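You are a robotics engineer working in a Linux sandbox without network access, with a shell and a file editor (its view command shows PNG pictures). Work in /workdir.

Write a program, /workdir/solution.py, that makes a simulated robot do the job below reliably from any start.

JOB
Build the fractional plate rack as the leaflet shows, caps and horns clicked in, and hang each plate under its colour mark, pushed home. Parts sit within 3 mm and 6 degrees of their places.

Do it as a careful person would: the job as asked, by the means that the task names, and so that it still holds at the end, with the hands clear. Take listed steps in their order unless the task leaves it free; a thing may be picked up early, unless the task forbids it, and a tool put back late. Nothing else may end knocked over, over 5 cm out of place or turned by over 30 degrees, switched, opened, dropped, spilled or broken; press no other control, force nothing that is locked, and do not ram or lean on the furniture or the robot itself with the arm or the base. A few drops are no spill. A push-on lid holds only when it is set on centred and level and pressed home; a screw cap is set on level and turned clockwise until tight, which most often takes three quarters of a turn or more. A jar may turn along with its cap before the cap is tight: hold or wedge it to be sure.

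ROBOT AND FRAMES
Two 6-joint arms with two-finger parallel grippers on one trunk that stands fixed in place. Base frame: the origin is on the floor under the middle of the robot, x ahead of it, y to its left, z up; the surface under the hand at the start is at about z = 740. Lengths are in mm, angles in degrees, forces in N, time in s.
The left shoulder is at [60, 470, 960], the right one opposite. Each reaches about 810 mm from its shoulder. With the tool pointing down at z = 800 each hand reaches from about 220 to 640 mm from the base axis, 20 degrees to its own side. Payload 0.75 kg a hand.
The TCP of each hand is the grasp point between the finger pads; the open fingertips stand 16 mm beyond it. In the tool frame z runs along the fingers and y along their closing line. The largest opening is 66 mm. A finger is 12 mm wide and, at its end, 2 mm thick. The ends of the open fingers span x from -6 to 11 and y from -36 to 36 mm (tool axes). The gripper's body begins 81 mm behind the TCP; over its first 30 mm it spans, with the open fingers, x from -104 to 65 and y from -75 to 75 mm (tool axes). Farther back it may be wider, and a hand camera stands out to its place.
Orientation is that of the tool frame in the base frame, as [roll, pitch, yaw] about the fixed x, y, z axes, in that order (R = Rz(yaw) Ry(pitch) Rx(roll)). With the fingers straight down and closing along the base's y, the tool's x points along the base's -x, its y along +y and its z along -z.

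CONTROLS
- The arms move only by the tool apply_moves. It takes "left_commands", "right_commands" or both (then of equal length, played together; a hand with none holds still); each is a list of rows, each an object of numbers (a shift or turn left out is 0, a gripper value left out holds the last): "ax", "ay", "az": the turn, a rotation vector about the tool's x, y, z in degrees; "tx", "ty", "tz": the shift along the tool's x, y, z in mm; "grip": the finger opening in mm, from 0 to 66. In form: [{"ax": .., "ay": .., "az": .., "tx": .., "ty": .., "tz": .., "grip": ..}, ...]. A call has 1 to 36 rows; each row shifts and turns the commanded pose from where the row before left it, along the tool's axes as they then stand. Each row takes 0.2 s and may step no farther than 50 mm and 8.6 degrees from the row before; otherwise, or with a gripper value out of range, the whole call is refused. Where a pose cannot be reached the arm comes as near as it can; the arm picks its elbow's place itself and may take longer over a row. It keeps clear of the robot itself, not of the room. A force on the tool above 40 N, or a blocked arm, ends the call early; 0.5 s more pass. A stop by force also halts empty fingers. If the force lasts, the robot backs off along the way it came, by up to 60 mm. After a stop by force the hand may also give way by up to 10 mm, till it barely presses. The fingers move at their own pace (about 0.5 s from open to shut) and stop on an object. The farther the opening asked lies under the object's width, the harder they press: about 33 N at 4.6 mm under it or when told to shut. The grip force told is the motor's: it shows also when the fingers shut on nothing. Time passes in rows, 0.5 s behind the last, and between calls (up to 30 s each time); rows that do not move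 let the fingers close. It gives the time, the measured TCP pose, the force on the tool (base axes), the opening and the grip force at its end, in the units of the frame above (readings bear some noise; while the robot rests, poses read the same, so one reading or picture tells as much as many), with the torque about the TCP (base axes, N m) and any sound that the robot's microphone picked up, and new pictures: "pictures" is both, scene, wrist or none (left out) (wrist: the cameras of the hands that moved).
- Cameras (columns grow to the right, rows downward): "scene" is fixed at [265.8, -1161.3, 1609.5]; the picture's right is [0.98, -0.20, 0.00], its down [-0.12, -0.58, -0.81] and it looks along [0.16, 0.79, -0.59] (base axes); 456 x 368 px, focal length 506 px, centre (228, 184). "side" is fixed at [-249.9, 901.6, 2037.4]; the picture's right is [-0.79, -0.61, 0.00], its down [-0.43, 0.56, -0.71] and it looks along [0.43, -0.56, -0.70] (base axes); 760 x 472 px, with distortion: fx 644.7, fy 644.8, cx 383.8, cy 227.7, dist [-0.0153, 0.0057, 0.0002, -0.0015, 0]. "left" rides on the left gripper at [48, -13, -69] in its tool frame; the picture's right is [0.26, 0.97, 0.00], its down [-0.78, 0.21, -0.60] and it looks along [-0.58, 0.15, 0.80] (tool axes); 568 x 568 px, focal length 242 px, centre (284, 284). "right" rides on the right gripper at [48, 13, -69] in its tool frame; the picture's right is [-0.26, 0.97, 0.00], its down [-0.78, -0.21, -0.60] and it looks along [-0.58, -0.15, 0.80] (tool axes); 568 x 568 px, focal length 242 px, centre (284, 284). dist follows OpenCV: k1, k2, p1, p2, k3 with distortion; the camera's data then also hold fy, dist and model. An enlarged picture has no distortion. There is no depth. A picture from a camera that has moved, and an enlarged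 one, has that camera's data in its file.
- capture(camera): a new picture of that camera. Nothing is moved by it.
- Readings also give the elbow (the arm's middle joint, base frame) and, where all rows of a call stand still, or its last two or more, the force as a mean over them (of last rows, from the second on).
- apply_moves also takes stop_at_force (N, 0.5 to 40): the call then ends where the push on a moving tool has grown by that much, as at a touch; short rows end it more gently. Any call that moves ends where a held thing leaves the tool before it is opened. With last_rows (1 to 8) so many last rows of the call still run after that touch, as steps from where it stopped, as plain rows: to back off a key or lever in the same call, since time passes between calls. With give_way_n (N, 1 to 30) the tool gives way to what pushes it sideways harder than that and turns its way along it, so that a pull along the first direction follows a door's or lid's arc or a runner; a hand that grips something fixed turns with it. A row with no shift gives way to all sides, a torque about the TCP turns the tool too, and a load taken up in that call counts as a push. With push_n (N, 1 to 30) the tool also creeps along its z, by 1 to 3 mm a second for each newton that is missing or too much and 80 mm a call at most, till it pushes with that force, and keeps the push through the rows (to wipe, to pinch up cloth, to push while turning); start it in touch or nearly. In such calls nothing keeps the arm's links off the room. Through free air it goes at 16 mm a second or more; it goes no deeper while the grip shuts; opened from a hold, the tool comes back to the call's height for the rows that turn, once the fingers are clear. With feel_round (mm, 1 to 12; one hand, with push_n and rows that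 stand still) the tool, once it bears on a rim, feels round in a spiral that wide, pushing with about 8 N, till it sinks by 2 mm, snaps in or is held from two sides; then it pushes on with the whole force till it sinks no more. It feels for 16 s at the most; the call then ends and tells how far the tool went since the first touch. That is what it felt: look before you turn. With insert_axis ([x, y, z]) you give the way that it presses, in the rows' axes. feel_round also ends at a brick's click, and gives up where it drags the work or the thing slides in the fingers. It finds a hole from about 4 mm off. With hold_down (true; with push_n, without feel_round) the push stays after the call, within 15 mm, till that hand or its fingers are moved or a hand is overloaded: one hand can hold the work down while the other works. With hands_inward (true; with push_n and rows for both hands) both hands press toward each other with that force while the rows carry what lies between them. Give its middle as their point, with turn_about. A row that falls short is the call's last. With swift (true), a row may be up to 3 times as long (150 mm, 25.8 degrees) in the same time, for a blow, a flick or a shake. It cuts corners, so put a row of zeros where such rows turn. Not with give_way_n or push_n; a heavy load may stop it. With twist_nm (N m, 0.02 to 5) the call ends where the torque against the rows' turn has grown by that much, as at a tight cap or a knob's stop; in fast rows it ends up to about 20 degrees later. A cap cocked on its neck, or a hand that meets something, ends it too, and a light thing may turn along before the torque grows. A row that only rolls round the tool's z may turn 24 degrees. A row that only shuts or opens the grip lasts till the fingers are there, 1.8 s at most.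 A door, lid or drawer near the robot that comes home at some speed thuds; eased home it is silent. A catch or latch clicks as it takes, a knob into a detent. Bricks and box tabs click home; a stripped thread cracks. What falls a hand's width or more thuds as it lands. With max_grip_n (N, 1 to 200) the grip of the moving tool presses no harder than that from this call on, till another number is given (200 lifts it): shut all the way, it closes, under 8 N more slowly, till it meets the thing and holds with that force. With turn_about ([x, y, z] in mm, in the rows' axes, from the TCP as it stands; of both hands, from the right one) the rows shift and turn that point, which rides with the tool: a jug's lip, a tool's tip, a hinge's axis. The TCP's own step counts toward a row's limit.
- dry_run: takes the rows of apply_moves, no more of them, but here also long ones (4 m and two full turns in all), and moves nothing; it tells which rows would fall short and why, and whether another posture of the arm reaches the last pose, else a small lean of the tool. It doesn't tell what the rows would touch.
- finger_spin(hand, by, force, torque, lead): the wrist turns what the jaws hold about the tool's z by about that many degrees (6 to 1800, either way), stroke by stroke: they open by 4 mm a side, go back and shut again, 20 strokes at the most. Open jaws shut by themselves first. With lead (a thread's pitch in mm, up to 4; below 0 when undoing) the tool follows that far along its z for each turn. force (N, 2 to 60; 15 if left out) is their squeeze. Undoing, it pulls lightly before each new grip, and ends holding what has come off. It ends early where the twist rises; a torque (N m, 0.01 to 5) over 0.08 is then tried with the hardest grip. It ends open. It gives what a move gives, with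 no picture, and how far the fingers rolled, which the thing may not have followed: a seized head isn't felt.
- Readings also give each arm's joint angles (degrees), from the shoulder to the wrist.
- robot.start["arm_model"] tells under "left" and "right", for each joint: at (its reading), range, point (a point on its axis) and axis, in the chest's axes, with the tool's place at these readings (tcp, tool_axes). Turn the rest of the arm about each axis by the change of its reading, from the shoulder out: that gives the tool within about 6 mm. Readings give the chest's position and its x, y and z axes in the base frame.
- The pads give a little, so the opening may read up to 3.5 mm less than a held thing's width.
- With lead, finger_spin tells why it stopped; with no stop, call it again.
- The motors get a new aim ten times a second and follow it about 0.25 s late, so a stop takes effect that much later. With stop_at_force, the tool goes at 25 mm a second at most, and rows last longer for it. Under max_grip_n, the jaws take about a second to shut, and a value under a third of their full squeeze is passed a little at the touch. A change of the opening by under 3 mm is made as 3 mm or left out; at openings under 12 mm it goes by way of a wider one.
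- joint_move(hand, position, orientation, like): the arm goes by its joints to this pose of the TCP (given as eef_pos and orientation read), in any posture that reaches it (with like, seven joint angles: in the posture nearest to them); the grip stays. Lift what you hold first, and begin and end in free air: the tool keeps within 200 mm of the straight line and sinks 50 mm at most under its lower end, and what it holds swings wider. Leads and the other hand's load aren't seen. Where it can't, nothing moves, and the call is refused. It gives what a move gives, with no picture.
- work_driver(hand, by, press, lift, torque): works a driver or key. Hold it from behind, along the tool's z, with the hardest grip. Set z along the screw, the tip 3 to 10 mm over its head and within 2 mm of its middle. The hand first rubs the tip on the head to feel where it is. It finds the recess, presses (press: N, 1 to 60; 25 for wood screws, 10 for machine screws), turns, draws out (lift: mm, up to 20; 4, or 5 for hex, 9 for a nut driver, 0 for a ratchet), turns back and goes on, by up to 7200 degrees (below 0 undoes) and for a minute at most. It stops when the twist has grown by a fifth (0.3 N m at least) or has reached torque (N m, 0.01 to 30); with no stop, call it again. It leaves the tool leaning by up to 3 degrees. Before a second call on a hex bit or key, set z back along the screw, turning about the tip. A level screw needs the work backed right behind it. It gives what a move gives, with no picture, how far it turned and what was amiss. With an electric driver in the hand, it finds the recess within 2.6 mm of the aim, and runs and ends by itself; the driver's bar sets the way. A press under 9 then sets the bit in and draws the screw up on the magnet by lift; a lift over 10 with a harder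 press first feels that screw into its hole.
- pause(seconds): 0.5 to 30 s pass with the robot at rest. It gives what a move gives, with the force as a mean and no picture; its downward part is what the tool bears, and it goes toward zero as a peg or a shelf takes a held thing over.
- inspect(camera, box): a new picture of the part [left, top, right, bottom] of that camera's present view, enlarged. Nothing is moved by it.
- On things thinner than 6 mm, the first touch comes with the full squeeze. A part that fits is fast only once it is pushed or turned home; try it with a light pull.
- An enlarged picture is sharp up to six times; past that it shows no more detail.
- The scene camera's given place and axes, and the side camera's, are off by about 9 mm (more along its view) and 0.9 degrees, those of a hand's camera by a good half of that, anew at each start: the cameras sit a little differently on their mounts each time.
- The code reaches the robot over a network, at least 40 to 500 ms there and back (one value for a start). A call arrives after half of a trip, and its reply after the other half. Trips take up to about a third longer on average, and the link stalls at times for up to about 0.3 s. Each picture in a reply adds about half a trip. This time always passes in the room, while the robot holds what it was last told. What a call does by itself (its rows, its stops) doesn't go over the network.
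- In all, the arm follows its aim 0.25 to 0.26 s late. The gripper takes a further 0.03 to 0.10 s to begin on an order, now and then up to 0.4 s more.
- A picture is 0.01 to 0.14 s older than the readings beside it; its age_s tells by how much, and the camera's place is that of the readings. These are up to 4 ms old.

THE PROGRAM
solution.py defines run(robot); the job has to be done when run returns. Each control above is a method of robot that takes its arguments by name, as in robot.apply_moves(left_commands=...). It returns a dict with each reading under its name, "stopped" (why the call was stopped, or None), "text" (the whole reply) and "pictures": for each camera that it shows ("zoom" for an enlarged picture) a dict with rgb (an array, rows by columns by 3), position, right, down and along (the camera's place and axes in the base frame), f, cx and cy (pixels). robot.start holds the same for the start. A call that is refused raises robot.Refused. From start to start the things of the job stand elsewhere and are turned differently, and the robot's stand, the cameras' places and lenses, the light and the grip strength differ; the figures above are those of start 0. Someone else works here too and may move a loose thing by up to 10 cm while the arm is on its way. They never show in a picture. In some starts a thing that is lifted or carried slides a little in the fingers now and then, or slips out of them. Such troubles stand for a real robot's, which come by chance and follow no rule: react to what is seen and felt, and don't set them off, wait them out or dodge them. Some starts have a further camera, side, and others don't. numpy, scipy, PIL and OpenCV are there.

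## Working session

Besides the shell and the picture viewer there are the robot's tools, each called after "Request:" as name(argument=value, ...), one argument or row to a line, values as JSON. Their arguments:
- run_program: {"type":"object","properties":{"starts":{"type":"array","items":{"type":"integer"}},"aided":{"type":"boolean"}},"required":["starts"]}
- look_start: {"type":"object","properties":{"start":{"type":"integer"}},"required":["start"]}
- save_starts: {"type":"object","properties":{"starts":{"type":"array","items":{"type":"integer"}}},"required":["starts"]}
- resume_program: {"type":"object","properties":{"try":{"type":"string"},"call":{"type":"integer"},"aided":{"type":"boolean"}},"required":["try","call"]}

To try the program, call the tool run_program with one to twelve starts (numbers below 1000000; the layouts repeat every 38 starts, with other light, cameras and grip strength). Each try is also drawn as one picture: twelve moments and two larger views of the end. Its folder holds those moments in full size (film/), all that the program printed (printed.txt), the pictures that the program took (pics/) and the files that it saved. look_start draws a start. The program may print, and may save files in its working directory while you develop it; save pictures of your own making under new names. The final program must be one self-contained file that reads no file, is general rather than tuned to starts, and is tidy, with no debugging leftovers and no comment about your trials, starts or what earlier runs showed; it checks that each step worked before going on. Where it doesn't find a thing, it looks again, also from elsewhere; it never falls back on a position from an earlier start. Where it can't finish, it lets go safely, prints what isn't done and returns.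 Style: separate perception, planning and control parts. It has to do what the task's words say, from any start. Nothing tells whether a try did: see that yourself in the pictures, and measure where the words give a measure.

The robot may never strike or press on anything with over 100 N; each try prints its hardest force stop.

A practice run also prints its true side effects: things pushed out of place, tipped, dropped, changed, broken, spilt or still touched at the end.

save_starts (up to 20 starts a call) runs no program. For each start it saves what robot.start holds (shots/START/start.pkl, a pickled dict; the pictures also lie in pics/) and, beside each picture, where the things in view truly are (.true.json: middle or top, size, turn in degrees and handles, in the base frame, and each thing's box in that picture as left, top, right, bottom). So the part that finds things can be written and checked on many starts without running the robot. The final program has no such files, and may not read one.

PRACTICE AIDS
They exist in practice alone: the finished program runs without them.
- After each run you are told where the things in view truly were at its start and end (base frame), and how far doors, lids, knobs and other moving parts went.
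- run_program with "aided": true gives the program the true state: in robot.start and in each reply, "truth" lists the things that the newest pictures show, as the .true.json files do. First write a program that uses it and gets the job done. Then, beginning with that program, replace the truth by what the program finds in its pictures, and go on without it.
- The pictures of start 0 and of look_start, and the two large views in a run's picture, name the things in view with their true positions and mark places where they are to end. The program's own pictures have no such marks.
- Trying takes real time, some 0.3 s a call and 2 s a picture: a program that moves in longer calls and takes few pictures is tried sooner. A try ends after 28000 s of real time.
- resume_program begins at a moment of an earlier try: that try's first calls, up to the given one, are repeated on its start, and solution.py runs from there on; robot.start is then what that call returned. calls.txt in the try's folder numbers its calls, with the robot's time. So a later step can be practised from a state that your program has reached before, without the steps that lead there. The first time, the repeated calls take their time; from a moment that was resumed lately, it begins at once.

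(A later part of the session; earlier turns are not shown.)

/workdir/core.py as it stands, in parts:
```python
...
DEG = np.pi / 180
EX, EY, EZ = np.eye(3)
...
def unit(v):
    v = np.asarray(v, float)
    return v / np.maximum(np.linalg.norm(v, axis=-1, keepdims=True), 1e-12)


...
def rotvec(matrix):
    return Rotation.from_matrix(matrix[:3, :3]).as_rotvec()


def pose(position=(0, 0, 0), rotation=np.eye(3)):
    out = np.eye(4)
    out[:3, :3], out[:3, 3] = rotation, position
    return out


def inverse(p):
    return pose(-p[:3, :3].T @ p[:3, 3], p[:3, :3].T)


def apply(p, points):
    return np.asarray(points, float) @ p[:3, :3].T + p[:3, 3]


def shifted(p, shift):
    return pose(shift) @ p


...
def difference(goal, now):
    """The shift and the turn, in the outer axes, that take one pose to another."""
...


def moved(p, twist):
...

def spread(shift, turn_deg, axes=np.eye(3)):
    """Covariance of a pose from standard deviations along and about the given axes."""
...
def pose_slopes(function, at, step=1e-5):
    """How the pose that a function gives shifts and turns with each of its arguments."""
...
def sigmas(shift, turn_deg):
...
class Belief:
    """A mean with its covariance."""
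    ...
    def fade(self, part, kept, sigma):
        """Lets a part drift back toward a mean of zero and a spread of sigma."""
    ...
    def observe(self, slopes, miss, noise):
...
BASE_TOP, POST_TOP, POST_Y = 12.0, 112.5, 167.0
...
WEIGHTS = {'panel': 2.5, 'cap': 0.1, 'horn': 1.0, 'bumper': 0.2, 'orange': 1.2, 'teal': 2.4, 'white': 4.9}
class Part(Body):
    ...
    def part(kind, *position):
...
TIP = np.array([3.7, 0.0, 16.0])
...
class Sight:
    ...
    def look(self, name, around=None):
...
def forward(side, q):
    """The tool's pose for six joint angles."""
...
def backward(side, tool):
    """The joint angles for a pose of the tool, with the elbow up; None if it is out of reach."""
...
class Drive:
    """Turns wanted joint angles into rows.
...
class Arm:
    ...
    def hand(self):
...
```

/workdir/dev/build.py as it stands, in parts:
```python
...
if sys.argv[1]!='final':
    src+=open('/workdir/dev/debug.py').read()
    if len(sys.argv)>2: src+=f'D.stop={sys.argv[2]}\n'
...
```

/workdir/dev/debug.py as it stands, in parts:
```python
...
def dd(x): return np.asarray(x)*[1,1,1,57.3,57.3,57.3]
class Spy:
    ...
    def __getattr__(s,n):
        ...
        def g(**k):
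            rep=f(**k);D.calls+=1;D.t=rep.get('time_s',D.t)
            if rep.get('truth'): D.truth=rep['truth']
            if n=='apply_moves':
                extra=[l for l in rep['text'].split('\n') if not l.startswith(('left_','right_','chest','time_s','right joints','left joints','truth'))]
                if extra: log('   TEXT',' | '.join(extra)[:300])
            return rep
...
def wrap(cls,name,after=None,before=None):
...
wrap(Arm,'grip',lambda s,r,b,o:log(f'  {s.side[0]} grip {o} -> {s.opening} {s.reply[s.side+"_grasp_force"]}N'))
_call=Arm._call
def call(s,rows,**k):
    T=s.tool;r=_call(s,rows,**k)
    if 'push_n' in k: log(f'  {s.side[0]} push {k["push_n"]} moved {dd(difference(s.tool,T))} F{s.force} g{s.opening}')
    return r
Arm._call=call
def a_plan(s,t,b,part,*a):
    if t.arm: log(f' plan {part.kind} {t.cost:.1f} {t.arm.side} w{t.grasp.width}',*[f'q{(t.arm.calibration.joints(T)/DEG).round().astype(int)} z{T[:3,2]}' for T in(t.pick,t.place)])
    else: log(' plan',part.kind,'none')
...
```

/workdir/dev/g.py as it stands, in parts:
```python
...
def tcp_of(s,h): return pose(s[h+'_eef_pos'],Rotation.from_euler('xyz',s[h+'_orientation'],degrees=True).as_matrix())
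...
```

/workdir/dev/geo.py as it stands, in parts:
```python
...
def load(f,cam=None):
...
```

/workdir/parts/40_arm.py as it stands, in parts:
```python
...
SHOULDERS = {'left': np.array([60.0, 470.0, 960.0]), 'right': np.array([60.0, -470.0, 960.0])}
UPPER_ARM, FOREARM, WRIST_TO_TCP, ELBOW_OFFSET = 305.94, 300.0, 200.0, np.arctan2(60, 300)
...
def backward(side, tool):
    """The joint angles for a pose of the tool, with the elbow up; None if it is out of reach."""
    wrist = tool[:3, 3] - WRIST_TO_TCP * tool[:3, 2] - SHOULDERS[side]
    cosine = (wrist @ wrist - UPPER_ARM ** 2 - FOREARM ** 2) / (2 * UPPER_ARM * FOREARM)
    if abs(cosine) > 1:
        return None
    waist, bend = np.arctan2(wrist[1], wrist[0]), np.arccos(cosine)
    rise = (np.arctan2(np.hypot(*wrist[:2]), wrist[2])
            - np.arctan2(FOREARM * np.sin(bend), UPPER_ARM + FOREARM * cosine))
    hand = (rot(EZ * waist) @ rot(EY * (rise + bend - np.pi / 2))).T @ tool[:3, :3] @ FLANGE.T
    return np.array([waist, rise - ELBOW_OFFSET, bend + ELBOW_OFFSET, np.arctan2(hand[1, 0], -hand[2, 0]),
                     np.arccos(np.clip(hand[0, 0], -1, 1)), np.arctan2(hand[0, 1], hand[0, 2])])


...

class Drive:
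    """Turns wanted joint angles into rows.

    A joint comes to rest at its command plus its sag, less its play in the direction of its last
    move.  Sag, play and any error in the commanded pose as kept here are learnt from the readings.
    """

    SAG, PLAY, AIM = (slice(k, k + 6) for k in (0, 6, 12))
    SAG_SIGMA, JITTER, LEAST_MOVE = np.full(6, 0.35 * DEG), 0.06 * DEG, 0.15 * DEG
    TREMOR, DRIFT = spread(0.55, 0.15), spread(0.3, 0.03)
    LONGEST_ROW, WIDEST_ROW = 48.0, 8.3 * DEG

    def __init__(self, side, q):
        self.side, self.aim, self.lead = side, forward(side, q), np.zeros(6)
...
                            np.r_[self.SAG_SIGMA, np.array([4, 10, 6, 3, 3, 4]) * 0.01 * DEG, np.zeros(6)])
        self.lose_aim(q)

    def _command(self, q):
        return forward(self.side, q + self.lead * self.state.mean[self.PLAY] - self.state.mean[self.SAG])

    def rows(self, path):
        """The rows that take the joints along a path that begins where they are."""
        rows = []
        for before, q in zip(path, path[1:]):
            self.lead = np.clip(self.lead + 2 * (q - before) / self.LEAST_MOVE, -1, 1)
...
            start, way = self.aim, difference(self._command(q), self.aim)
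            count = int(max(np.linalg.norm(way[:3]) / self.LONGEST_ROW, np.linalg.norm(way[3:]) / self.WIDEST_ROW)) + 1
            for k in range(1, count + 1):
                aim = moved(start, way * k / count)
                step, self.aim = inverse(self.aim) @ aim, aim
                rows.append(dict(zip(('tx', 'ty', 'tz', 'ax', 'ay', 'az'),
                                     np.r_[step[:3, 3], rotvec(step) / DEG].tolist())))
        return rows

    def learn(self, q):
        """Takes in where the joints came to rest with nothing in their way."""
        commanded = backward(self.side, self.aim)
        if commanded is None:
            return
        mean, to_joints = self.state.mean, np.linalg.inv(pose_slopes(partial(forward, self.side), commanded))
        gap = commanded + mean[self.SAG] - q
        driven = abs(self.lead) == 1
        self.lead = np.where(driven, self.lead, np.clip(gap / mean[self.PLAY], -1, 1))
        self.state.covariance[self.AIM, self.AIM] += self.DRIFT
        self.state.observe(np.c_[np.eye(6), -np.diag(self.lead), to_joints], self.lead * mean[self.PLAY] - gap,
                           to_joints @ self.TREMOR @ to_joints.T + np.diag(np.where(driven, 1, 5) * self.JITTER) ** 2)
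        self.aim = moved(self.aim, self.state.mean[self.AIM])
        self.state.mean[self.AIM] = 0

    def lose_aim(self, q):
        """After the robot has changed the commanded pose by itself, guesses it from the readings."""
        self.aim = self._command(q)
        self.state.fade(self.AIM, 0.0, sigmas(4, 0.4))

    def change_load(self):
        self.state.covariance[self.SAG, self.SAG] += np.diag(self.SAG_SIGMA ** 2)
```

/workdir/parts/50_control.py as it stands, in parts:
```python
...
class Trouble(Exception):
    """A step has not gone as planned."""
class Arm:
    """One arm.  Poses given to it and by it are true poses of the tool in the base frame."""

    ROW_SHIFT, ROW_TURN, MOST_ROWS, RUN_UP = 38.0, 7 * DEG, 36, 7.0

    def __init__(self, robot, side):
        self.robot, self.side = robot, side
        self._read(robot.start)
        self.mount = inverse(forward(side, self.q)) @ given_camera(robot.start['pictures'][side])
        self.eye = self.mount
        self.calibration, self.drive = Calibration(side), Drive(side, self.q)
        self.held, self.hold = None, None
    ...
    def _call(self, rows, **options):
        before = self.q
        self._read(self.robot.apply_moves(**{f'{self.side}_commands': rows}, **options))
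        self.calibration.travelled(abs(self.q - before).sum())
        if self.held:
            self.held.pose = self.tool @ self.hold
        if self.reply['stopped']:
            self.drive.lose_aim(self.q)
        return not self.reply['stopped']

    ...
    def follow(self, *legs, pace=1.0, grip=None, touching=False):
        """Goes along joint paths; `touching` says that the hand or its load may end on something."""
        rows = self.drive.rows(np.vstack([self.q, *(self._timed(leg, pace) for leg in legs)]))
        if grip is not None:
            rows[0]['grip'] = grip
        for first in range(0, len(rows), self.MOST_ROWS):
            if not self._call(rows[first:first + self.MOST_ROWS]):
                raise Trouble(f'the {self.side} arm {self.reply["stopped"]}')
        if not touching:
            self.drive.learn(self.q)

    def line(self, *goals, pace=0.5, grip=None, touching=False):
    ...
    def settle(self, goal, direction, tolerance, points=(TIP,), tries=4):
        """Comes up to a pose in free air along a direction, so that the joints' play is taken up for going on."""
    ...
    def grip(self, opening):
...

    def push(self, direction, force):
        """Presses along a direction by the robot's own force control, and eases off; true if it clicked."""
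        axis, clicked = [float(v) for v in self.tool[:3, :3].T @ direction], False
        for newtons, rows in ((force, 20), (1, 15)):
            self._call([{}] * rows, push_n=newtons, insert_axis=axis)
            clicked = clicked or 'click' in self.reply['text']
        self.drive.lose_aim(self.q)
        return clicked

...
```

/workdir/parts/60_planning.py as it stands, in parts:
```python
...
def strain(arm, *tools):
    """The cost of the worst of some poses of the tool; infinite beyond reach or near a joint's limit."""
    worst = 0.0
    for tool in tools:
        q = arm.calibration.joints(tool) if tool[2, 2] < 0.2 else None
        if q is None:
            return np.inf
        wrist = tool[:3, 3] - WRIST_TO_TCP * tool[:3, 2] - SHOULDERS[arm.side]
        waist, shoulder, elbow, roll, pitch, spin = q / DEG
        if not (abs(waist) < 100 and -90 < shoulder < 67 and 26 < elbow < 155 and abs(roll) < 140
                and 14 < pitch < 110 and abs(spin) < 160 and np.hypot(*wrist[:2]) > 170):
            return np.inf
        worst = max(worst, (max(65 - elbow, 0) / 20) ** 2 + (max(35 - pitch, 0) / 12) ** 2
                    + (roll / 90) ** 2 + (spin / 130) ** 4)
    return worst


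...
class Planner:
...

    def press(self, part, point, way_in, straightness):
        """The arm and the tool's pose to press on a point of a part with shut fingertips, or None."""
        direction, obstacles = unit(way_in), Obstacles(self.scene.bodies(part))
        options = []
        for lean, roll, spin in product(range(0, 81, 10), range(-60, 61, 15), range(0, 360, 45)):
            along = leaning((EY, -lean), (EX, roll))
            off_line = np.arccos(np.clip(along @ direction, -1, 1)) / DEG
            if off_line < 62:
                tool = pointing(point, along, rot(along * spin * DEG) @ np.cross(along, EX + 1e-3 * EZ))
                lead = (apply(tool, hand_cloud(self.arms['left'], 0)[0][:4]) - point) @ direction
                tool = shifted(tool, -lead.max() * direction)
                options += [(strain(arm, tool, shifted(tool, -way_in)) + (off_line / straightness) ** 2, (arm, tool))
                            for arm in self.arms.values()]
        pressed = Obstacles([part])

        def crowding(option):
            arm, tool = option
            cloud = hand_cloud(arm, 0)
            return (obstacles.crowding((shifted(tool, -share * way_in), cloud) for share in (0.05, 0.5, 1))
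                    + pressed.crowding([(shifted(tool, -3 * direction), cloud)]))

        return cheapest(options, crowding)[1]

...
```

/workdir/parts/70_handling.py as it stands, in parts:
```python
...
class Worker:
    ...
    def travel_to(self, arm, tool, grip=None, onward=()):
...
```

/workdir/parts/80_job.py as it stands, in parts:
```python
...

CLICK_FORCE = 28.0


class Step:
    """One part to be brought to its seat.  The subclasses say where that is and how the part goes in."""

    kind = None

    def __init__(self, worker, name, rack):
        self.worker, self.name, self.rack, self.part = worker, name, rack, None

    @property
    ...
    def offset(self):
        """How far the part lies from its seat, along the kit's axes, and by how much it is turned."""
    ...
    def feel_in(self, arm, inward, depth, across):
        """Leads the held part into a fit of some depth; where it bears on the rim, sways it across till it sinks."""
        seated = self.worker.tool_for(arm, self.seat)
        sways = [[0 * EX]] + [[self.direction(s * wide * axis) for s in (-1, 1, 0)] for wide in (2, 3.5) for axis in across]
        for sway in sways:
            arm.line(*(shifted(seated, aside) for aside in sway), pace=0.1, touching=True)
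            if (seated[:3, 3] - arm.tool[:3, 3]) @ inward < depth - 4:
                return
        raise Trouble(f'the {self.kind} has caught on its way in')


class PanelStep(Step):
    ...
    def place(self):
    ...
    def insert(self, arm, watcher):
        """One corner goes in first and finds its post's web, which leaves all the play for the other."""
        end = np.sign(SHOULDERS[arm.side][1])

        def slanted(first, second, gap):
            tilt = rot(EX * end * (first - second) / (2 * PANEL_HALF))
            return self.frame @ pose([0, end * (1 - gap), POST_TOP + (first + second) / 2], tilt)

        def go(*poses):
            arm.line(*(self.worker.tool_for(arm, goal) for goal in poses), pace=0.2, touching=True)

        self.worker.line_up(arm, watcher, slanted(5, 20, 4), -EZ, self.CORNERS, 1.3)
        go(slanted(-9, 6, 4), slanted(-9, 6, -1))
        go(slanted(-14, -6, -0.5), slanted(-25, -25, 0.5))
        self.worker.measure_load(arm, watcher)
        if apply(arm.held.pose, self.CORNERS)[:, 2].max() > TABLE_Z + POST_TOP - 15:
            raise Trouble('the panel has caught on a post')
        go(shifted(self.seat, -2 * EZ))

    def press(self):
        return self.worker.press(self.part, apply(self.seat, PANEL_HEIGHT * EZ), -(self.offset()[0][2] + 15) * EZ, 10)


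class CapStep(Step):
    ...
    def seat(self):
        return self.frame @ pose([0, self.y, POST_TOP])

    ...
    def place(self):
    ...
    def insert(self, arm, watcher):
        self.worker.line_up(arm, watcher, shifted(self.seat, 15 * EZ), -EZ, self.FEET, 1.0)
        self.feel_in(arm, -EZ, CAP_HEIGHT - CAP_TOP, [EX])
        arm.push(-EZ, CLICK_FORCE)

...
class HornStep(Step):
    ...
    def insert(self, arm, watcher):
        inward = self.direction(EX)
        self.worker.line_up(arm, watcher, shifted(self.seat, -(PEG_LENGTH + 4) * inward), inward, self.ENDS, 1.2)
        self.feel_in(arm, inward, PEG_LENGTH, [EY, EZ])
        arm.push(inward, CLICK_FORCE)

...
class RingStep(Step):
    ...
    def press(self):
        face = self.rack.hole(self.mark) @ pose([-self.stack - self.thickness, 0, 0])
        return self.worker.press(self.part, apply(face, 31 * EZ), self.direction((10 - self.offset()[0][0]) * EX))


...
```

```bash
cd /workdir && cat > tmp/k.py <<'E'
from g import *
from scipy.optimize import least_squares
res,log=pickle.load(open('runs/015_start2/log.pkl','rb'))
G={}
for tip,a,t,F,M in log: G.setdefault(tip[1],[]).append((backward('right',t),backward('right',a),np.r_[F,M]))
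L=pickle.load(open('runs/012_start2/log.pkl','rb'))
for h in('left','right'):
    I=[i for i,e in enumerate(L) if e['tag']=='jump']
    for b in (0,1): G[h,b]=[(backward(h,tcp_of(L[i]['r'],h)),L[i]['paths'][h][-1],np.r_[L[i]['r'][h+'_wrist_force'],L[i]['r'][h+'_torque']]) for i in I[40*b:40*b+40]]
D={}
for k,v in G.items():
    q,c,W=map(np.array,zip(*v));J=pose_slopes(lambda j:forward('right',j),q.mean(0));J[:3]/=1000
    D[k]=(J,c-q-(c-q).mean(0),W-W.mean(0))
def res(p,keys):
    K=np.exp(p[:6]);lam=np.exp(p[6]);out=[]
    for k in keys:
        J,d,W=D[k];A=J.T;P=np.linalg.solve(A.T@A+np.diag([0,0,0,lam,lam,lam]),A.T)
        out.append((((d*K)@P.T-W)*[1,1,1,10,10,10]).ravel())
    return np.concatenate(out)
for keys in (list(D)[:3],list(D)[3:],list(D)):
    r=least_squares(res,np.log([90,230,250,35,110,10,1]),args=(keys,));print(np.exp(r.x),r.fun.std(),np.concatenate([D[k][2][:,:3].ravel() for k in keys]).std())
E
./py tmp/k.py
```

```text
[0.   0.   0.   0.   0.   0.   0.11] 5.632017257509149 7.861482449952819
[0.   0.   0.   0.   0.68 0.   0.  ] 3.1789833383854456 4.418780410079234
[0. 0. 0. 0. 0. 0. 0.] 3.775484199082809 5.2573227861576655
```

```bash
cd /workdir && sed -i 's/((d\*K)@P.T-W)/((d*K)@P.T+W)/' tmp/k.py && ./py tmp/k.py
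```

```text
[ 67.83 199.81 255.35  97.07 110.85  94.96   3.16] 2.011406518441513 7.861482449952819
[ 49.77 149.54 240.65 153.   266.58 185.22  13.26] 1.8116605711847078 4.418780410079234
[ 56.62 154.07 242.98 155.41 187.38 143.99   8.91] 1.93452668232912 5.2573227861576655
```

```bash
cd /workdir
python3 - <<'E'
f='parts/40_arm.py';s=open(f).read()
a=s.index("class Drive:")
s=s[:a]+'''class Drive:
    """Turns wanted joint angles and forces into rows.

    A joint comes to rest at its command plus its sag, less its play in the direction of its last
    move, less what it yields to a load.  Sag, play and any drift of the commanded pose are learnt
    from the readings.  A load is a point in the tool's frame and the force that the tool exerts there.
    """

    SAG, PLAY, AIM = (slice(k, k + 6) for k in (0, 6, 12))
    SAG_SIGMA, JITTER, LEAST_MOVE = np.full(6, 0.35 * DEG), 0.06 * DEG, 0.15 * DEG
    TREMOR, DRIFT = spread(0.55, 0.15), spread(0.3, 0.03)
    STIFFNESS = 1000 * np.array([75.0, 220.0, 250.0, 70.0, 115.0, 60.0])
    LONGEST_ROW, WIDEST_ROW = 48.0, 8.3 * DEG

    def __init__(self, side, q):
        self.side, self.lead, self.weight = side, np.zeros(6), None
        self.state = Belief(np.r_[np.zeros(6), np.array([0.33, 0.68, 0.38, 0.12, 0.1, 0.22]) * DEG, np.zeros(6)],
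                            np.r_[self.SAG_SIGMA, np.array([4, 10, 6, 3, 3, 4]) * 0.01 * DEG, np.zeros(6)])
        self.restart(q, 4.0)

    def _yielded(self, q, load):
        if load is None:
            return np.zeros(6)
        point, force = load
        wrench = np.r_[force, np.cross(forward(self.side, q)[:3, :3] @ point, force)]
        return wrench @ pose_slopes(partial(forward, self.side), q) / self.STIFFNESS

    def _toward(self, q):
        """The rows that take the commanded pose to where it brings the joints to some angles."""
        command = q + self.lead * self.state.mean[self.PLAY] - self.state.mean[self.SAG] + self._yielded(q, self.weight)
        start, way, rows = self.aim, difference(forward(self.side, command), self.aim), []
        count = int(max(np.linalg.norm(way[:3]) / self.LONGEST_ROW, np.linalg.norm(way[3:]) / self.WIDEST_ROW)) + 1
        for k in range(1, count + 1):
            aim = moved(start, way * k / count)
            step, self.aim = inverse(self.aim) @ aim, aim
            rows.append(dict(zip(('tx', 'ty', 'tz', 'ax', 'ay', 'az'), np.r_[step[:3, 3], rotvec(step) / DEG].tolist())))
        return rows

    def moving(self, path):
        """The rows that take the joints along a path that begins where they are."""
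        rows = []
        for before, q in zip(path, path[1:]):
            self.lead = np.clip(self.lead + 2 * (q - before) / self.LEAST_MOVE, -1, 1)
            self.state.fade(self.SAG, np.exp(-abs(q - before)[1:5].sum() / (120 * DEG)), self.SAG_SIGMA)
            rows += self._toward(q)
        return rows

    def pressing(self, q, point, forces):
        """The rows that have the tool, held up where it is, exert some forces one after another."""
        rows = []
        for force in forces:
            yielded = self._yielded(q, (point, force))
            self.lead = np.clip(yielded / self.LEAST_MOVE, -1, 1)
            rows += self._toward(q + yielded)
        return rows

    def learn(self, q):
        """Takes in where the joints came to rest with nothing in their way."""
        commanded = backward(self.side, self.aim)
        if commanded is None:
            return
        mean, to_joints = self.state.mean, np.linalg.inv(pose_slopes(partial(forward, self.side), commanded))
        gap = commanded + mean[self.SAG] - self._yielded(q, self.weight) - q
        driven = abs(self.lead) == 1
        self.lead = np.where(driven, self.lead, np.clip(gap / mean[self.PLAY], -1, 1))
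        self.state.covariance[self.AIM, self.AIM] += self.DRIFT
        self.state.observe(np.c_[np.eye(6), -np.diag(self.lead), to_joints], self.lead * mean[self.PLAY] - gap,
                           to_joints @ self.TREMOR @ to_joints.T + np.diag(np.where(driven, 1, 5) * self.JITTER) ** 2)
        self.aim = moved(self.aim, self.state.mean[self.AIM])
        self.state.mean[self.AIM] = 0

    def restart(self, q, doubt):
        """Takes the commanded pose to be the measured one, within some millimetres."""
        self.aim = forward(self.side, q)
        self.state.fade(self.AIM, 0.0, sigmas(doubt, doubt / 10))

    def bear(self, weight):
        self.weight = weight
        self.state.covariance[self.SAG, self.SAG] += np.diag((self.SAG_SIGMA / 2) ** 2)
'''
open(f,'w').write(s)

f='parts/50_control.py';s=open(f).read()
s=s.replace("self.drive.rows(","self.drive.moving(").replace("""        if self.reply['stopped']:
            self.drive.lose_aim(self.q)""","""        if self.reply['stopped']:
            self.drive.restart(self.q, 2.0)""")
a=s.index("    def push(self")
s=s[:a]+'''    def push(self, point, direction, forces):
        """Presses on a point with rising force till something snaps or gives way; true if it snapped."""
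        start, point, before, snapped = self.tool, apply(inverse(self.tool), point), 0.0, False
        for force in forces:
            ramp = np.r_[np.linspace(before, force, 5)[1:], force, force]
            whole = self._call(self.drive.pressing(self.q, point, np.outer(ramp, direction)))
            snapped, before = 'snap' in self.reply['text'], force * whole
            if snapped or not whole or np.linalg.norm(apply(self.tool, point) - apply(start, point)) > self.MOST_GIVE:
                break
        self._call(self.drive.pressing(self.q, point, np.outer(np.linspace(before, 0, 4)[1:], direction)))
        return snapped

    def take(self, part):
        self.held, self.hold = part, inverse(self.tool) @ part.pose
        self.drive.bear((apply(self.hold, part.solids[0].centre), WEIGHTS[part.kind] * EZ))

    def release(self, opening):
        self.held = None
        self.drive.bear(None)
        self.grip(opening)
'''
s=s.replace("ROW_SHIFT, ROW_TURN, MOST_ROWS, RUN_UP = 38.0, 7 * DEG, 36, 7.0","ROW_SHIFT, ROW_TURN, MOST_ROWS = 38.0, 7 * DEG, 36\n    RUN_UP, MOST_GIVE = 7.0, 7.0")
open(f,'w').write(s)

f='parts/60_planning.py';s=open(f).read()
s=s.replace("""        wrist = tool[:3, 3] - WRIST_TO_TCP * tool[:3, 2] - SHOULDERS[arm.side]
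        waist, shoulder, elbow, roll, pitch, spin = q / DEG
""","""        wrist = tool[:3, 3] - WRIST_TO_TCP * tool[:3, 2]
        if np.hypot(*(wrist - SHOULDERS[arm.side])[:2]) < 170 or (wrist[0] < 210 and wrist[2] < 1190 - 1.4 * wrist[0]):
            return np.inf
        waist, shoulder, elbow, roll, pitch, spin = q / DEG
""").replace(" and abs(spin) < 160 and np.hypot(*wrist[:2]) > 170):"," and abs(spin) < 160):")
open(f,'w').write(s)

f='parts/70_handling.py';s=open(f).read()
a=s.index("    def press(self")
s=s[:a]+'''    def press(self, part, point, way_in, forces):
        """Pushes a part with shut fingertips till they reach a point, and then with some forces."""
        plan = self.planner.press(part, point, way_in, 600 / forces[-1] ** 0.8)
        if plan is None:
            raise Trouble(f'neither hand can press the {part.kind}')
        arm, tool = plan
        start, direction = shifted(tool, -way_in), unit(way_in)
        self.travel_to(arm, shifted(start, -15 * direction), 0, [tool])
        self.sight.look(arm.side)
        arm.settle(start, direction, 1.5)
        arm.line(shifted(tool, direction), pace=0.25, touching=True)
        snapped = arm.push(apply(arm.tool, TIP), direction, forces)
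        arm.line(shifted(start, -15 * direction))
        return arm, snapped
'''
open(f,'w').write(s)
f='parts/80_job.py';s=open(f).read()
s=s.replace("CLICK_FORCE = 28.0","CLICK_FORCES, NUDGE = (6,9,12,15,18,21,24,27,30), (6,)")
s=s.replace("arm.push(-EZ, CLICK_FORCE)","arm.push(arm.held.position, -EZ, CLICK_FORCES)").replace("arm.push(inward, CLICK_FORCE)","arm.push(arm.held.position, inward, CLICK_FORCES)")
s=s.replace("CLICK_FORCE)","CLICK_FORCES)").replace("15) * EZ, 10)","15) * EZ, NUDGE)").replace("self.direction((10 - self.offset()[0][0]) * EX))","self.direction((10 - self.offset()[0][0]) * EX),\n                                 NUDGE)")
s=s.replace("pose([0, self.y, POST_TOP])","pose([0, self.y, POST_TOP + 1])")
open(f,'w').write(s)
f='dev/debug.py';s=open(f).read()
a=s.index("_call=Arm._call");b=s.index("def a_plan")
s=s[:a]+'''_call=Arm._call
def call(s,rows,**k):
    T=s.tool;r=_call(s,rows,**k)
    if D.push is not None: log(f'  {s.side[0]} push {D.push:.0f} moved {dd(difference(s.tool,T))} F{s.force} g{s.opening}');D.push=None
    return r
Arm._call=call;D.push=None
wrap(Drive,'pressing',lambda s,r,b,q,p,f:setattr(D,'push',np.linalg.norm(f[-1])))
'''+s[b:]
s=s.replace("'right joints','left joints','truth'","'right joints','left joints','truth','stops so far'").replace("[:300]","[:400]")
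open(f,'w').write(s)
E
./py dev/build.py dev 7
```

```text
(no output)
```

Request:
run_program(
  starts=[0],
  aided=true,
)

```text
start 0: the program ran to its end; ended at 48 s after 28 calls; force stops 0; side effects: pr panel is still touched; picture: runs/016_start0/film.png
truly, at the start (base frame, mm): plywood back panel middle [595.0, -120.0, 796.0], turned -90.0 degrees; rubber bumper middle [415.0, -512.0, 779.0], turned -90.0 degrees; orange eighth-kilo plate middle [415.0, 143.0, 788.0], turned -90.0 degrees; orange eighth-kilo plate middle [487.0, 143.0, 788.0], turned -90.0 degrees; orange eighth-kilo plate middle [451.0, 263.0, 788.0], turned -90.0 degrees; orange eighth-kilo plate middle [523.0, 263.0, 788.0], turned -90.0 degrees; rubber bumper middle [451.0, -512.0, 779.0], turned -90.0 degrees; teal quarter-kilo plate middle [451.0, 142.0, 792.0], turned -90.0 degrees; teal quarter-kilo plate middle [559.0, 142.0, 792.0], turned -90.0 degrees; teal quarter-kilo plate middle [415.0, 262.0, 792.0], turned -90.0 degrees; teal quarter-kilo plate middle [559.0, 262.0, 792.0], turned -90.0 degrees; rubber bumper middle [487.0, -512.0, 779.0], turned -90.0 degrees; white half-kilo plate middle [523.0, 142.0, 796.0], turned -90.0 degrees; white half-kilo plate middle [487.0, 262.0, 796.0], turned -90.0 degrees; channel cap middle [454.0, -352.0, 747.0], turned -42.0 degrees; channel cap middle [667.0, -331.0, 747.0], turned -62.0 degrees
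truly, at the end (base frame, mm): plywood back panel middle [494.0, -116.0, 882.0], turned -91.0 degrees; rubber bumper middle [415.0, -512.0, 779.0], turned -90.0 degrees; orange eighth-kilo plate middle [415.0, 143.0, 788.0], turned -90.0 degrees; orange eighth-kilo plate middle [487.0, 143.0, 788.0], turned -90.0 degrees; orange eighth-kilo plate middle [451.0, 263.0, 788.0], turned -90.0 degrees; orange eighth-kilo plate middle [523.0, 263.0, 788.0], turned -90.0 degrees; rubber bumper middle [451.0, -512.0, 779.0], turned -90.0 degrees; teal quarter-kilo plate middle [451.0, 142.0, 792.0], turned -90.0 degrees; teal quarter-kilo plate middle [559.0, 142.0, 792.0], turned -90.0 degrees; teal quarter-kilo plate middle [415.0, 262.0, 792.0], turned -90.0 degrees; teal quarter-kilo plate middle [559.0, 262.0, 792.0], turned -90.0 degrees; rubber bumper middle [487.0, -512.0, 779.0], turned -90.0 degrees; white half-kilo plate middle [523.0, 142.0, 796.0], turned -90.0 degrees; white half-kilo plate middle [487.0, 262.0, 796.0], turned -90.0 degrees; channel cap middle [454.0, -352.0, 747.0], turned -42.0 degrees; channel cap middle [667.0, -331.0, 747.0], turned -62.0 degrees
30.0
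[14 22s]    bear right q0.89/277 [ 3.5 -1.9  1.7  0.9 -0.4 -0.2]
[14 22s]    meas panel q0.86/366 d[ 0.7 -0.2  1.3  0.3 -0.4  0.3] sd[0.2 1.1 0.8] at [106.7   0.2   6.8] r[ 0.3 -0.4  0.2] err [ 1.3 -0.   0.8] yaw -90.0 tilt 90 
[15 25s]   r move 31 err [ 0.9 -0.4 -1.5 -0.4  0.1  0.2] dq[ -1  57 -93 -38  62  12] F[-15.4  -6.9   0.9] g30.0
[16 25s]    bear right q0.92/174 [-0.1 -0.3 -0.4  0.1 -0.   0.1]
[16 25s]    meas panel q0.85/502 d[ 0.2 -0.1  1.4 -0.2 -0.1 -0. ] sd[0.2 1.3 0.6] at [106.9   0.1   8.2] r[ 0.1 -0.5  0.2] err [ 1.4 -0.   2.2] yaw -90.0 tilt 90 
[17 28s]   r move 30 err [ 0.   0.8  0.2 -0.   0.2  0.3] dq[  2  43 -90  -1  73  10] F[-14.1  -8.    1.7] g30.0
[18 29s]   r grip 0 -> 11.8 32.9N
[19 31s]   r move 37 err [-2.1  0.2 -8.5 -0.1  0.6  0.2] dq[  6  33  93  28 -57 -46] F[ 1.9  0.5 -7. ] g11.5
[20 34s]   r move 134 err [-2.   0.8  0.4 -0.1 -0.  -0.1] dq[ 26 -27  33 -25 -16  36] F[-2.9 -2.1 -0.9] g11.5
[21 37s]   l move 317 err [ 0.9  0.4 -5.1  0.9 -0.1  0. ] dq[  2  60 -11  21  32  22] F[-2.2 10.2 -0.9] g66.0
[22 37s]    bear right q0.84/241 [ 0.3 -0.3  0.3  0.  -0.2  0. ]
[23 37s]    bear left q0.76/738 [ 1.2 -1.9  0.8  0.6 -0.3  0.3]
[23 37s]    meas panel q0.73/473 d[-0.8  1.9 -0.4  1.7 -3.9 -1.7] sd[0.1 0.4 0.2] at [  2.7   1.4 126.7] r[ 1.3 -4.1 -2.2] err [ 0.1 -0.7  0.5] yaw -93.0 tilt 94 
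[24 41s]   r move 6 err [ 0.2 -1.1 -0.6 -0.1  0.2 -0. ] dq[-15  10  -7   5  26  -3] F[-3.6  0.  -0.8] g11.5
[25 44s]   r touch 13 err [ 1.2  1.5  0.5  0.3 -0.3 -0.2] dq[  8   3  -5  15 -49   0] F[13.3  8.5 -2.4] g11.5
[26 46s]   r touch 19 err [ 3.7  0.2  5.1  0.7 -0.7 -0.4] dq[-24 -29 -27  35 -44 -10] F[ 0.  -2.   1.7] g11.5
[27 46s]    bear right q0.88/169 [ 0.2  0.1  0.2  0.  -0.1  0. ]
[28 46s]    bear left q0.75/694 [-0.3 -0.4  0.1  0.  -0.   0. ]
[28 46s]    meas panel q0.75/491 d[ 0.1  0.9 -0.7  7.3 -0.  -0.5] sd[0.1 0.4 0.2] at [ 4.6 10.9 92.4] r[ 7.9 -0.7 -1.1] err [-0.   0.1 -0.1] yaw -91.0 tilt 91 
Traceback (most recent call last):
  File "solution.py", line 1890, in run
    if D.state is None: return _run(spy)
                               ~~~~^^^^^
  File "solution.py", line 1795, in run
    rack.do(step)
    ~~~~~~~^^^^^^
  File "solution.py", line 1839, in g
    r=f(s,*a,**k)
  File "solution.py", line 1778, in do
    step.insert(arm, watcher)
    ~~~~~~~~~~~^^^^^^^^^^^^^^
  File "solution.py", line 1642, in insert
    raise Trouble('the panel has caught on a post')
core.Trouble: the panel has caught on a post
[28 46s] cpu 9
```

```bash
cd /workdir && cat > tmp/id4.py <<'E'
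from g import *
L=pickle.load(open('runs/012_start2/log.pkl','rb'))
tags=np.array([e['tag'] for e in L]);big=np.nonzero(tags=='big')[0];t=np.array([e['r']['time_s'] for e in L])
for h in ('left','right'):
  q=np.array([backward(h,tcp_of(e['r'],h)) for e in L])/DEG;c=np.array([e['paths'][h][-1] for e in L])/DEG
  for a,b in ((big[0]+3,big[1]),(big[1]+3,len(L))):
    Ji=np.linalg.inv(pose_slopes(lambda j:forward(h,j),c[a]*DEG));sg=np.sqrt(np.diag(Ji@Drive.TREMOR@Ji.T))/DEG
    out={}
    for tag in('jump','slow'):
      I=np.array([i for i in range(a,b) if tags[i]==tag]);d=c[I]-c[I-1];e=(q-c)[I];P=[]
      for j in range(6):
        m=abs(q[I,j]-q[I-1,j])>.25;A=np.c_[-np.sign(d[m,j]),np.ones(m.sum()),t[I][m]];P.append(np.linalg.lstsq(A,e[m,j],rcond=None)[0][0])
      out[tag]=np.array(P)
    print(c[a].round(),'sigma',sg,out)
E
./py tmp/id4.py
```

```text
[ -6.  11. 116.  11.  50.  19.] sigma [0.12 0.13 0.18 0.21 0.22 0.28] {'jump': array([0.34, 0.56, 0.43, 0.15, 0.12, 0.3 ]), 'slow': array([0.27, 0.56, 0.39, 0.15, 0.07, 0.22])}
[ -0.  29.  71. -29.  61. -99.] sigma [0.08 0.15 0.29 0.21 0.26 0.24] {'jump': array([0.22, 0.83, 0.25, 0.08, 0.12, 0.2 ]), 'slow': array([0.34, 0.72, 0.3 , 0.07, 0.13, 0.24])}
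[ 19.  41.  48.  36.  70. 115.] sigma [0.07 0.23 0.46 0.19 0.32 0.25] {'jump': array([0.29, 0.66, 0.34, 0.17, 0.14, 0.22]), 'slow': array([0.35, 0.7 , 0.22, 0.14, 0.09, 0.19])}
[  5.  19. 116. -69.  46. -39.] sigma [0.11 0.13 0.18 0.3  0.2  0.35] {'jump': array([0.31, 0.65, 0.51, 0.09, 0.09, 0.29]), 'slow': array([0.37, 0.58, 0.4 , 0.04, 0.04, 0.14])}
```

```bash
cd /workdir && python3 - <<'E'
f='parts/40_arm.py';s=open(f).read()
s=s.replace("np.array([0.33, 0.68, 0.38, 0.12, 0.1, 0.22]) * DEG","np.array([0.37, 0.76, 0.5, 0.22, 0.22, 0.37]) * DEG")
s=s.replace('''    def _toward(self, q):
        """The rows that take the commanded pose to where it brings the joints to some angles."""
        command = q + self.lead * self.state.mean[self.PLAY] - self.state.mean[self.SAG] + self._yielded(q, self.weight)
''','''    def _play(self, q):
        """The shoulder's play grows with the reach, and the tool's tremor shakes some of each joint's away."""
        to_joints = np.linalg.inv(pose_slopes(partial(forward, self.side), q))
        reach = UPPER_ARM * np.sin(q[1] + ELBOW_OFFSET) + FOREARM * np.sin(q[1] + q[2])
        play = self.state.mean[self.PLAY] * [1, 0.3 + reach / 640, 1, 1, 1, 1]
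        return np.maximum(play - 0.5 * np.sqrt(np.diag(to_joints @ self.TREMOR @ to_joints.T)), 0.02 * DEG)

    def _toward(self, q):
        """The rows that take the commanded pose to where it brings the joints to some angles."""
        command = q + self.lead * self._play(q) - self.state.mean[self.SAG] + self._yielded(q, self.weight)
''')
s=s.replace("""        mean, to_joints = self.state.mean, np.linalg.inv(pose_slopes(partial(forward, self.side), commanded))
        gap = commanded + mean[self.SAG] - self._yielded(q, self.weight) - q""","""        play, to_joints = self._play(q), np.linalg.inv(pose_slopes(partial(forward, self.side), commanded))
        gap = commanded + self.state.mean[self.SAG] - self._yielded(q, self.weight) - q""")
s=s.replace("np.clip(gap / mean[self.PLAY], -1, 1)","np.clip(gap / play, -1, 1)").replace("self.lead * mean[self.PLAY] - gap","self.lead * play - gap")
open(f,'w').write(s)

f='parts/80_job.py';s=open(f).read()
s=s.replace("raise Trouble(f'the {self.kind} has caught","raise Caught(f'the {self.kind} has caught").replace("raise Trouble('the panel has caught","raise Caught('the panel has caught")
s=s.replace('''class Step:''','''class Caught(Trouble):
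    """A part has not gone in, but is still in the hand."""


class Step:''',1)
s=s.replace("""        step.insert(arm, watcher)
""","""        for _ in range(5):
            try:
                step.insert(arm, watcher)
                break
            except Caught:
                out = -unit(step.place.way_in)
                arm.line(shifted(arm.tool, out * (np.linalg.norm(step.place.way_in) + 5
                                                  - (part.position - step.place.pose[:3, 3]) @ out)))
""")
s=s.replace("""        go(slanted(-9, 6, 4), slanted(-9, 6, -1))
        go(slanted(-14, -6, -0.5), slanted(-25, -25, 0.5))
""","""        go(slanted(-6, 9, 4), slanted(-6, 9, -0.5))
        go(slanted(-7, 3, -0.5))
        go(slanted(-12, -6, -0.5), slanted(-22, -22, 0.5))
""").replace("TABLE_Z + POST_TOP - 15","TABLE_Z + POST_TOP - 8")
open(f,'w').write(s)
E
./py dev/build.py dev 7
```

```text
(no output)
```

Request:
run_program(
  starts=[0],
  aided=true,
)

```text
start 0: the program ran to its end; ended at 440 s after 203 calls; force stops 0; side effects: pr bumper0 is still touched; picture: runs/017_start0/film.png
truly, at the start (base frame, mm): plywood back panel middle [595.0, -120.0, 796.0], turned -90.0 degrees; rubber bumper middle [415.0, -512.0, 779.0], turned -90.0 degrees; orange eighth-kilo plate middle [415.0, 143.0, 788.0], turned -90.0 degrees; orange eighth-kilo plate middle [487.0, 143.0, 788.0], turned -90.0 degrees; orange eighth-kilo plate middle [451.0, 263.0, 788.0], turned -90.0 degrees; orange eighth-kilo plate middle [523.0, 263.0, 788.0], turned -90.0 degrees; rubber bumper middle [451.0, -512.0, 779.0], turned -90.0 degrees; teal quarter-kilo plate middle [451.0, 142.0, 792.0], turned -90.0 degrees; teal quarter-kilo plate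 middle [559.0, 142.0, 792.0], turned -90.0 degrees; teal quarter-kilo plate middle [415.0, 262.0, 792.0], turned -90.0 degrees; teal quarter-kilo plate middle [559.0, 262.0, 792.0], turned -90.0 degrees; rubber bumper middle [487.0, -512.0, 779.0], turned -90.0 degrees; white half-kilo plate middle [523.0, 142.0, 796.0], turned -90.0 degrees; white half-kilo plate middle [487.0, 262.0, 796.0], turned -90.0 degrees; channel cap middle [454.0, -352.0, 747.0], turned -42.0 degrees; channel cap middle [667.0, -331.0, 747.0], turned -62.0 degrees
truly, at the end (base frame, mm): plywood back panel middle [501.0, -125.0, 802.0], turned -90.0 degrees; rubber bumper middle [416.0, -10.0, 803.0], turned -90.0 degrees; orange eighth-kilo plate middle [415.0, 143.0, 788.0], turned -90.0 degrees; orange eighth-kilo plate middle [487.0, 143.0, 788.0], turned -90.0 degrees; orange eighth-kilo plate middle [451.0, 263.0, 788.0], turned -90.0 degrees; orange eighth-kilo plate middle [523.0, 263.0, 788.0], turned -90.0 degrees; rubber bumper middle [451.0, -512.0, 779.0], turned -90.0 degrees; teal quarter-kilo plate middle [451.0, 142.0, 792.0], turned -90.0 degrees; teal quarter-kilo plate middle [559.0, 142.0, 792.0], turned -90.0 degrees; teal quarter-kilo plate middle [415.0, 262.0, 792.0], turned -90.0 degrees; teal quarter-kilo plate middle [559.0, 262.0, 792.0], turned -90.0 degrees; rubber bumper middle [487.0, -512.0, 779.0], turned -90.0 degrees; white half-kilo plate middle [523.0, 142.0, 796.0], turned -90.0 degrees; white half-kilo plate middle [487.0, 262.0, 796.0], turned -90.0 degrees; channel cap middle [502.0, 43.0, 851.0], turned 90.0 degrees; channel cap middle [500.0, -291.0, 850.0], turned -90.0 degrees
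  r move 35 err [-1.8 -0.4 -1.3  0.5  0.2 -0.4] dq[-38  11  30  51   2 -29] F[ 1.  -1.6  3.2] g25.9
[196 422s]    bear right q0.72/373 [ 0.1 -0.4 -0.1 -0.  -0.  -0. ]
[196 422s]    meas bumper q0.81/116 d[-0.1  0.3 -0.3 -0.   0.1 -0.1] sd[0.2 0.4 0.8] at [ -74.9 -391.5   38.1] r[-0.   0.3  0.2] err [ 0.1  0.5 -0.9] yaw -90.0 tilt 90 
[197 424s]   r move 10 err [ 0.7  0.7  1.5  0.  -0.1  0.2] dq[ 13 -12 -18  -6  26   3] F[ 0.6 -1.4  2.7] g25.9
[198 426s]   r grip 0 -> 7.0 33.2N
[199 428s]   r move 78 err [-0.4  1.4 -1.7  0.1  0.1  0.4] dq[ 15  18  15  10 -12 -41] F[ 0.4  0.2 -4.8] g7.0
[200 434s]   r move 497 err [-0.2 -1.7 -5.8 -0.9  0.4 -0.1] dq[  2  64 -28 -79  33  67] F[-5.7 -6.4  0.9] g7.0
[201 438s]   l move 425 err [ 0.1  1.7 -4.5  0.4 -0.2  0.1] dq[ -2  37  45  42  -8 -62] F[-1.4  7.6  0.9] g65.7
[202 438s]    bear right q0.29/428 [-0.2  0.4 -0.1 -0.1  0.   0. ] BAD
[202 438s]    bear right q0.33/454 [-0.9  1.5 -2.6 -0.7  0.1 -0.4] BAD
[203 438s]    bear left q0.22/711 [ 0.3 -0.9  0.4 -0.3 -0.2 -0.1] BAD
[203 438s]    bear left q0.74/698 [ 8.4 -7.4 -4.1  0.3 -1.3  0.4]
[203 438s]    meas bumper q0.48/440 d[ 0.6  0.8 -4.2  0.3  2.1 -1.4] sd[0.2 1.8 0.3] at [-76.4 111.7  58.1] r[ 9.4  2.5 -1.9] err [-2.   0.6 -0.8] yaw -90.0 tilt 89 BAD
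[203 438s]    meas bumper q0.46/442 d[ 0.7  1.2 -4.4  1.   2.6 -1.3] sd[0.3 5.4 0.9] at [-76.5 112.3  58. ] r[10.   2.9 -1.8] err [-2.   0.6 -0.8] yaw -90.0 tilt 89 BAD
Traceback (most recent call last):
  File "solution.py", line 1909, in run
    if D.state is None: return _run(spy)
                               ~~~~^^^^^
  File "solution.py", line 1814, in run
    rack.do(step)
    ~~~~~~~^^^^^^
  File "solution.py", line 1858, in g
    r=f(s,*a,**k)
  File "solution.py", line 1792, in do
    step.insert(arm, watcher)
    ~~~~~~~~~~~^^^^^^^^^^^^^^
  File "solution.py", line 1737, in insert
    self.worker.line_up(arm, watcher, shifted(place.pose, -place.way_in + self.direction(5 * EX)),
    ~~~~~~~~~~~~~~~~~~~^^^^^^^^^^^^^^^^^^^^^^^^^^^^^^^^^^^^^^^^^^^^^^^^^^^^^^^^^^^^^^^^^^^^^^^^^^^
  File "solution.py", line 1546, in line_up
    self.measure_load(arm, watcher)
    ~~~~~~~~~~~~~~~~~^^^^^^^^^^^^^^
  File "solution.py", line 1536, in measure_load
    raise Trouble(f'the {part.kind} is not to be seen in the hand')
core.Trouble: the bumper is not to be seen in the hand
[203 438s] cpu 25
```

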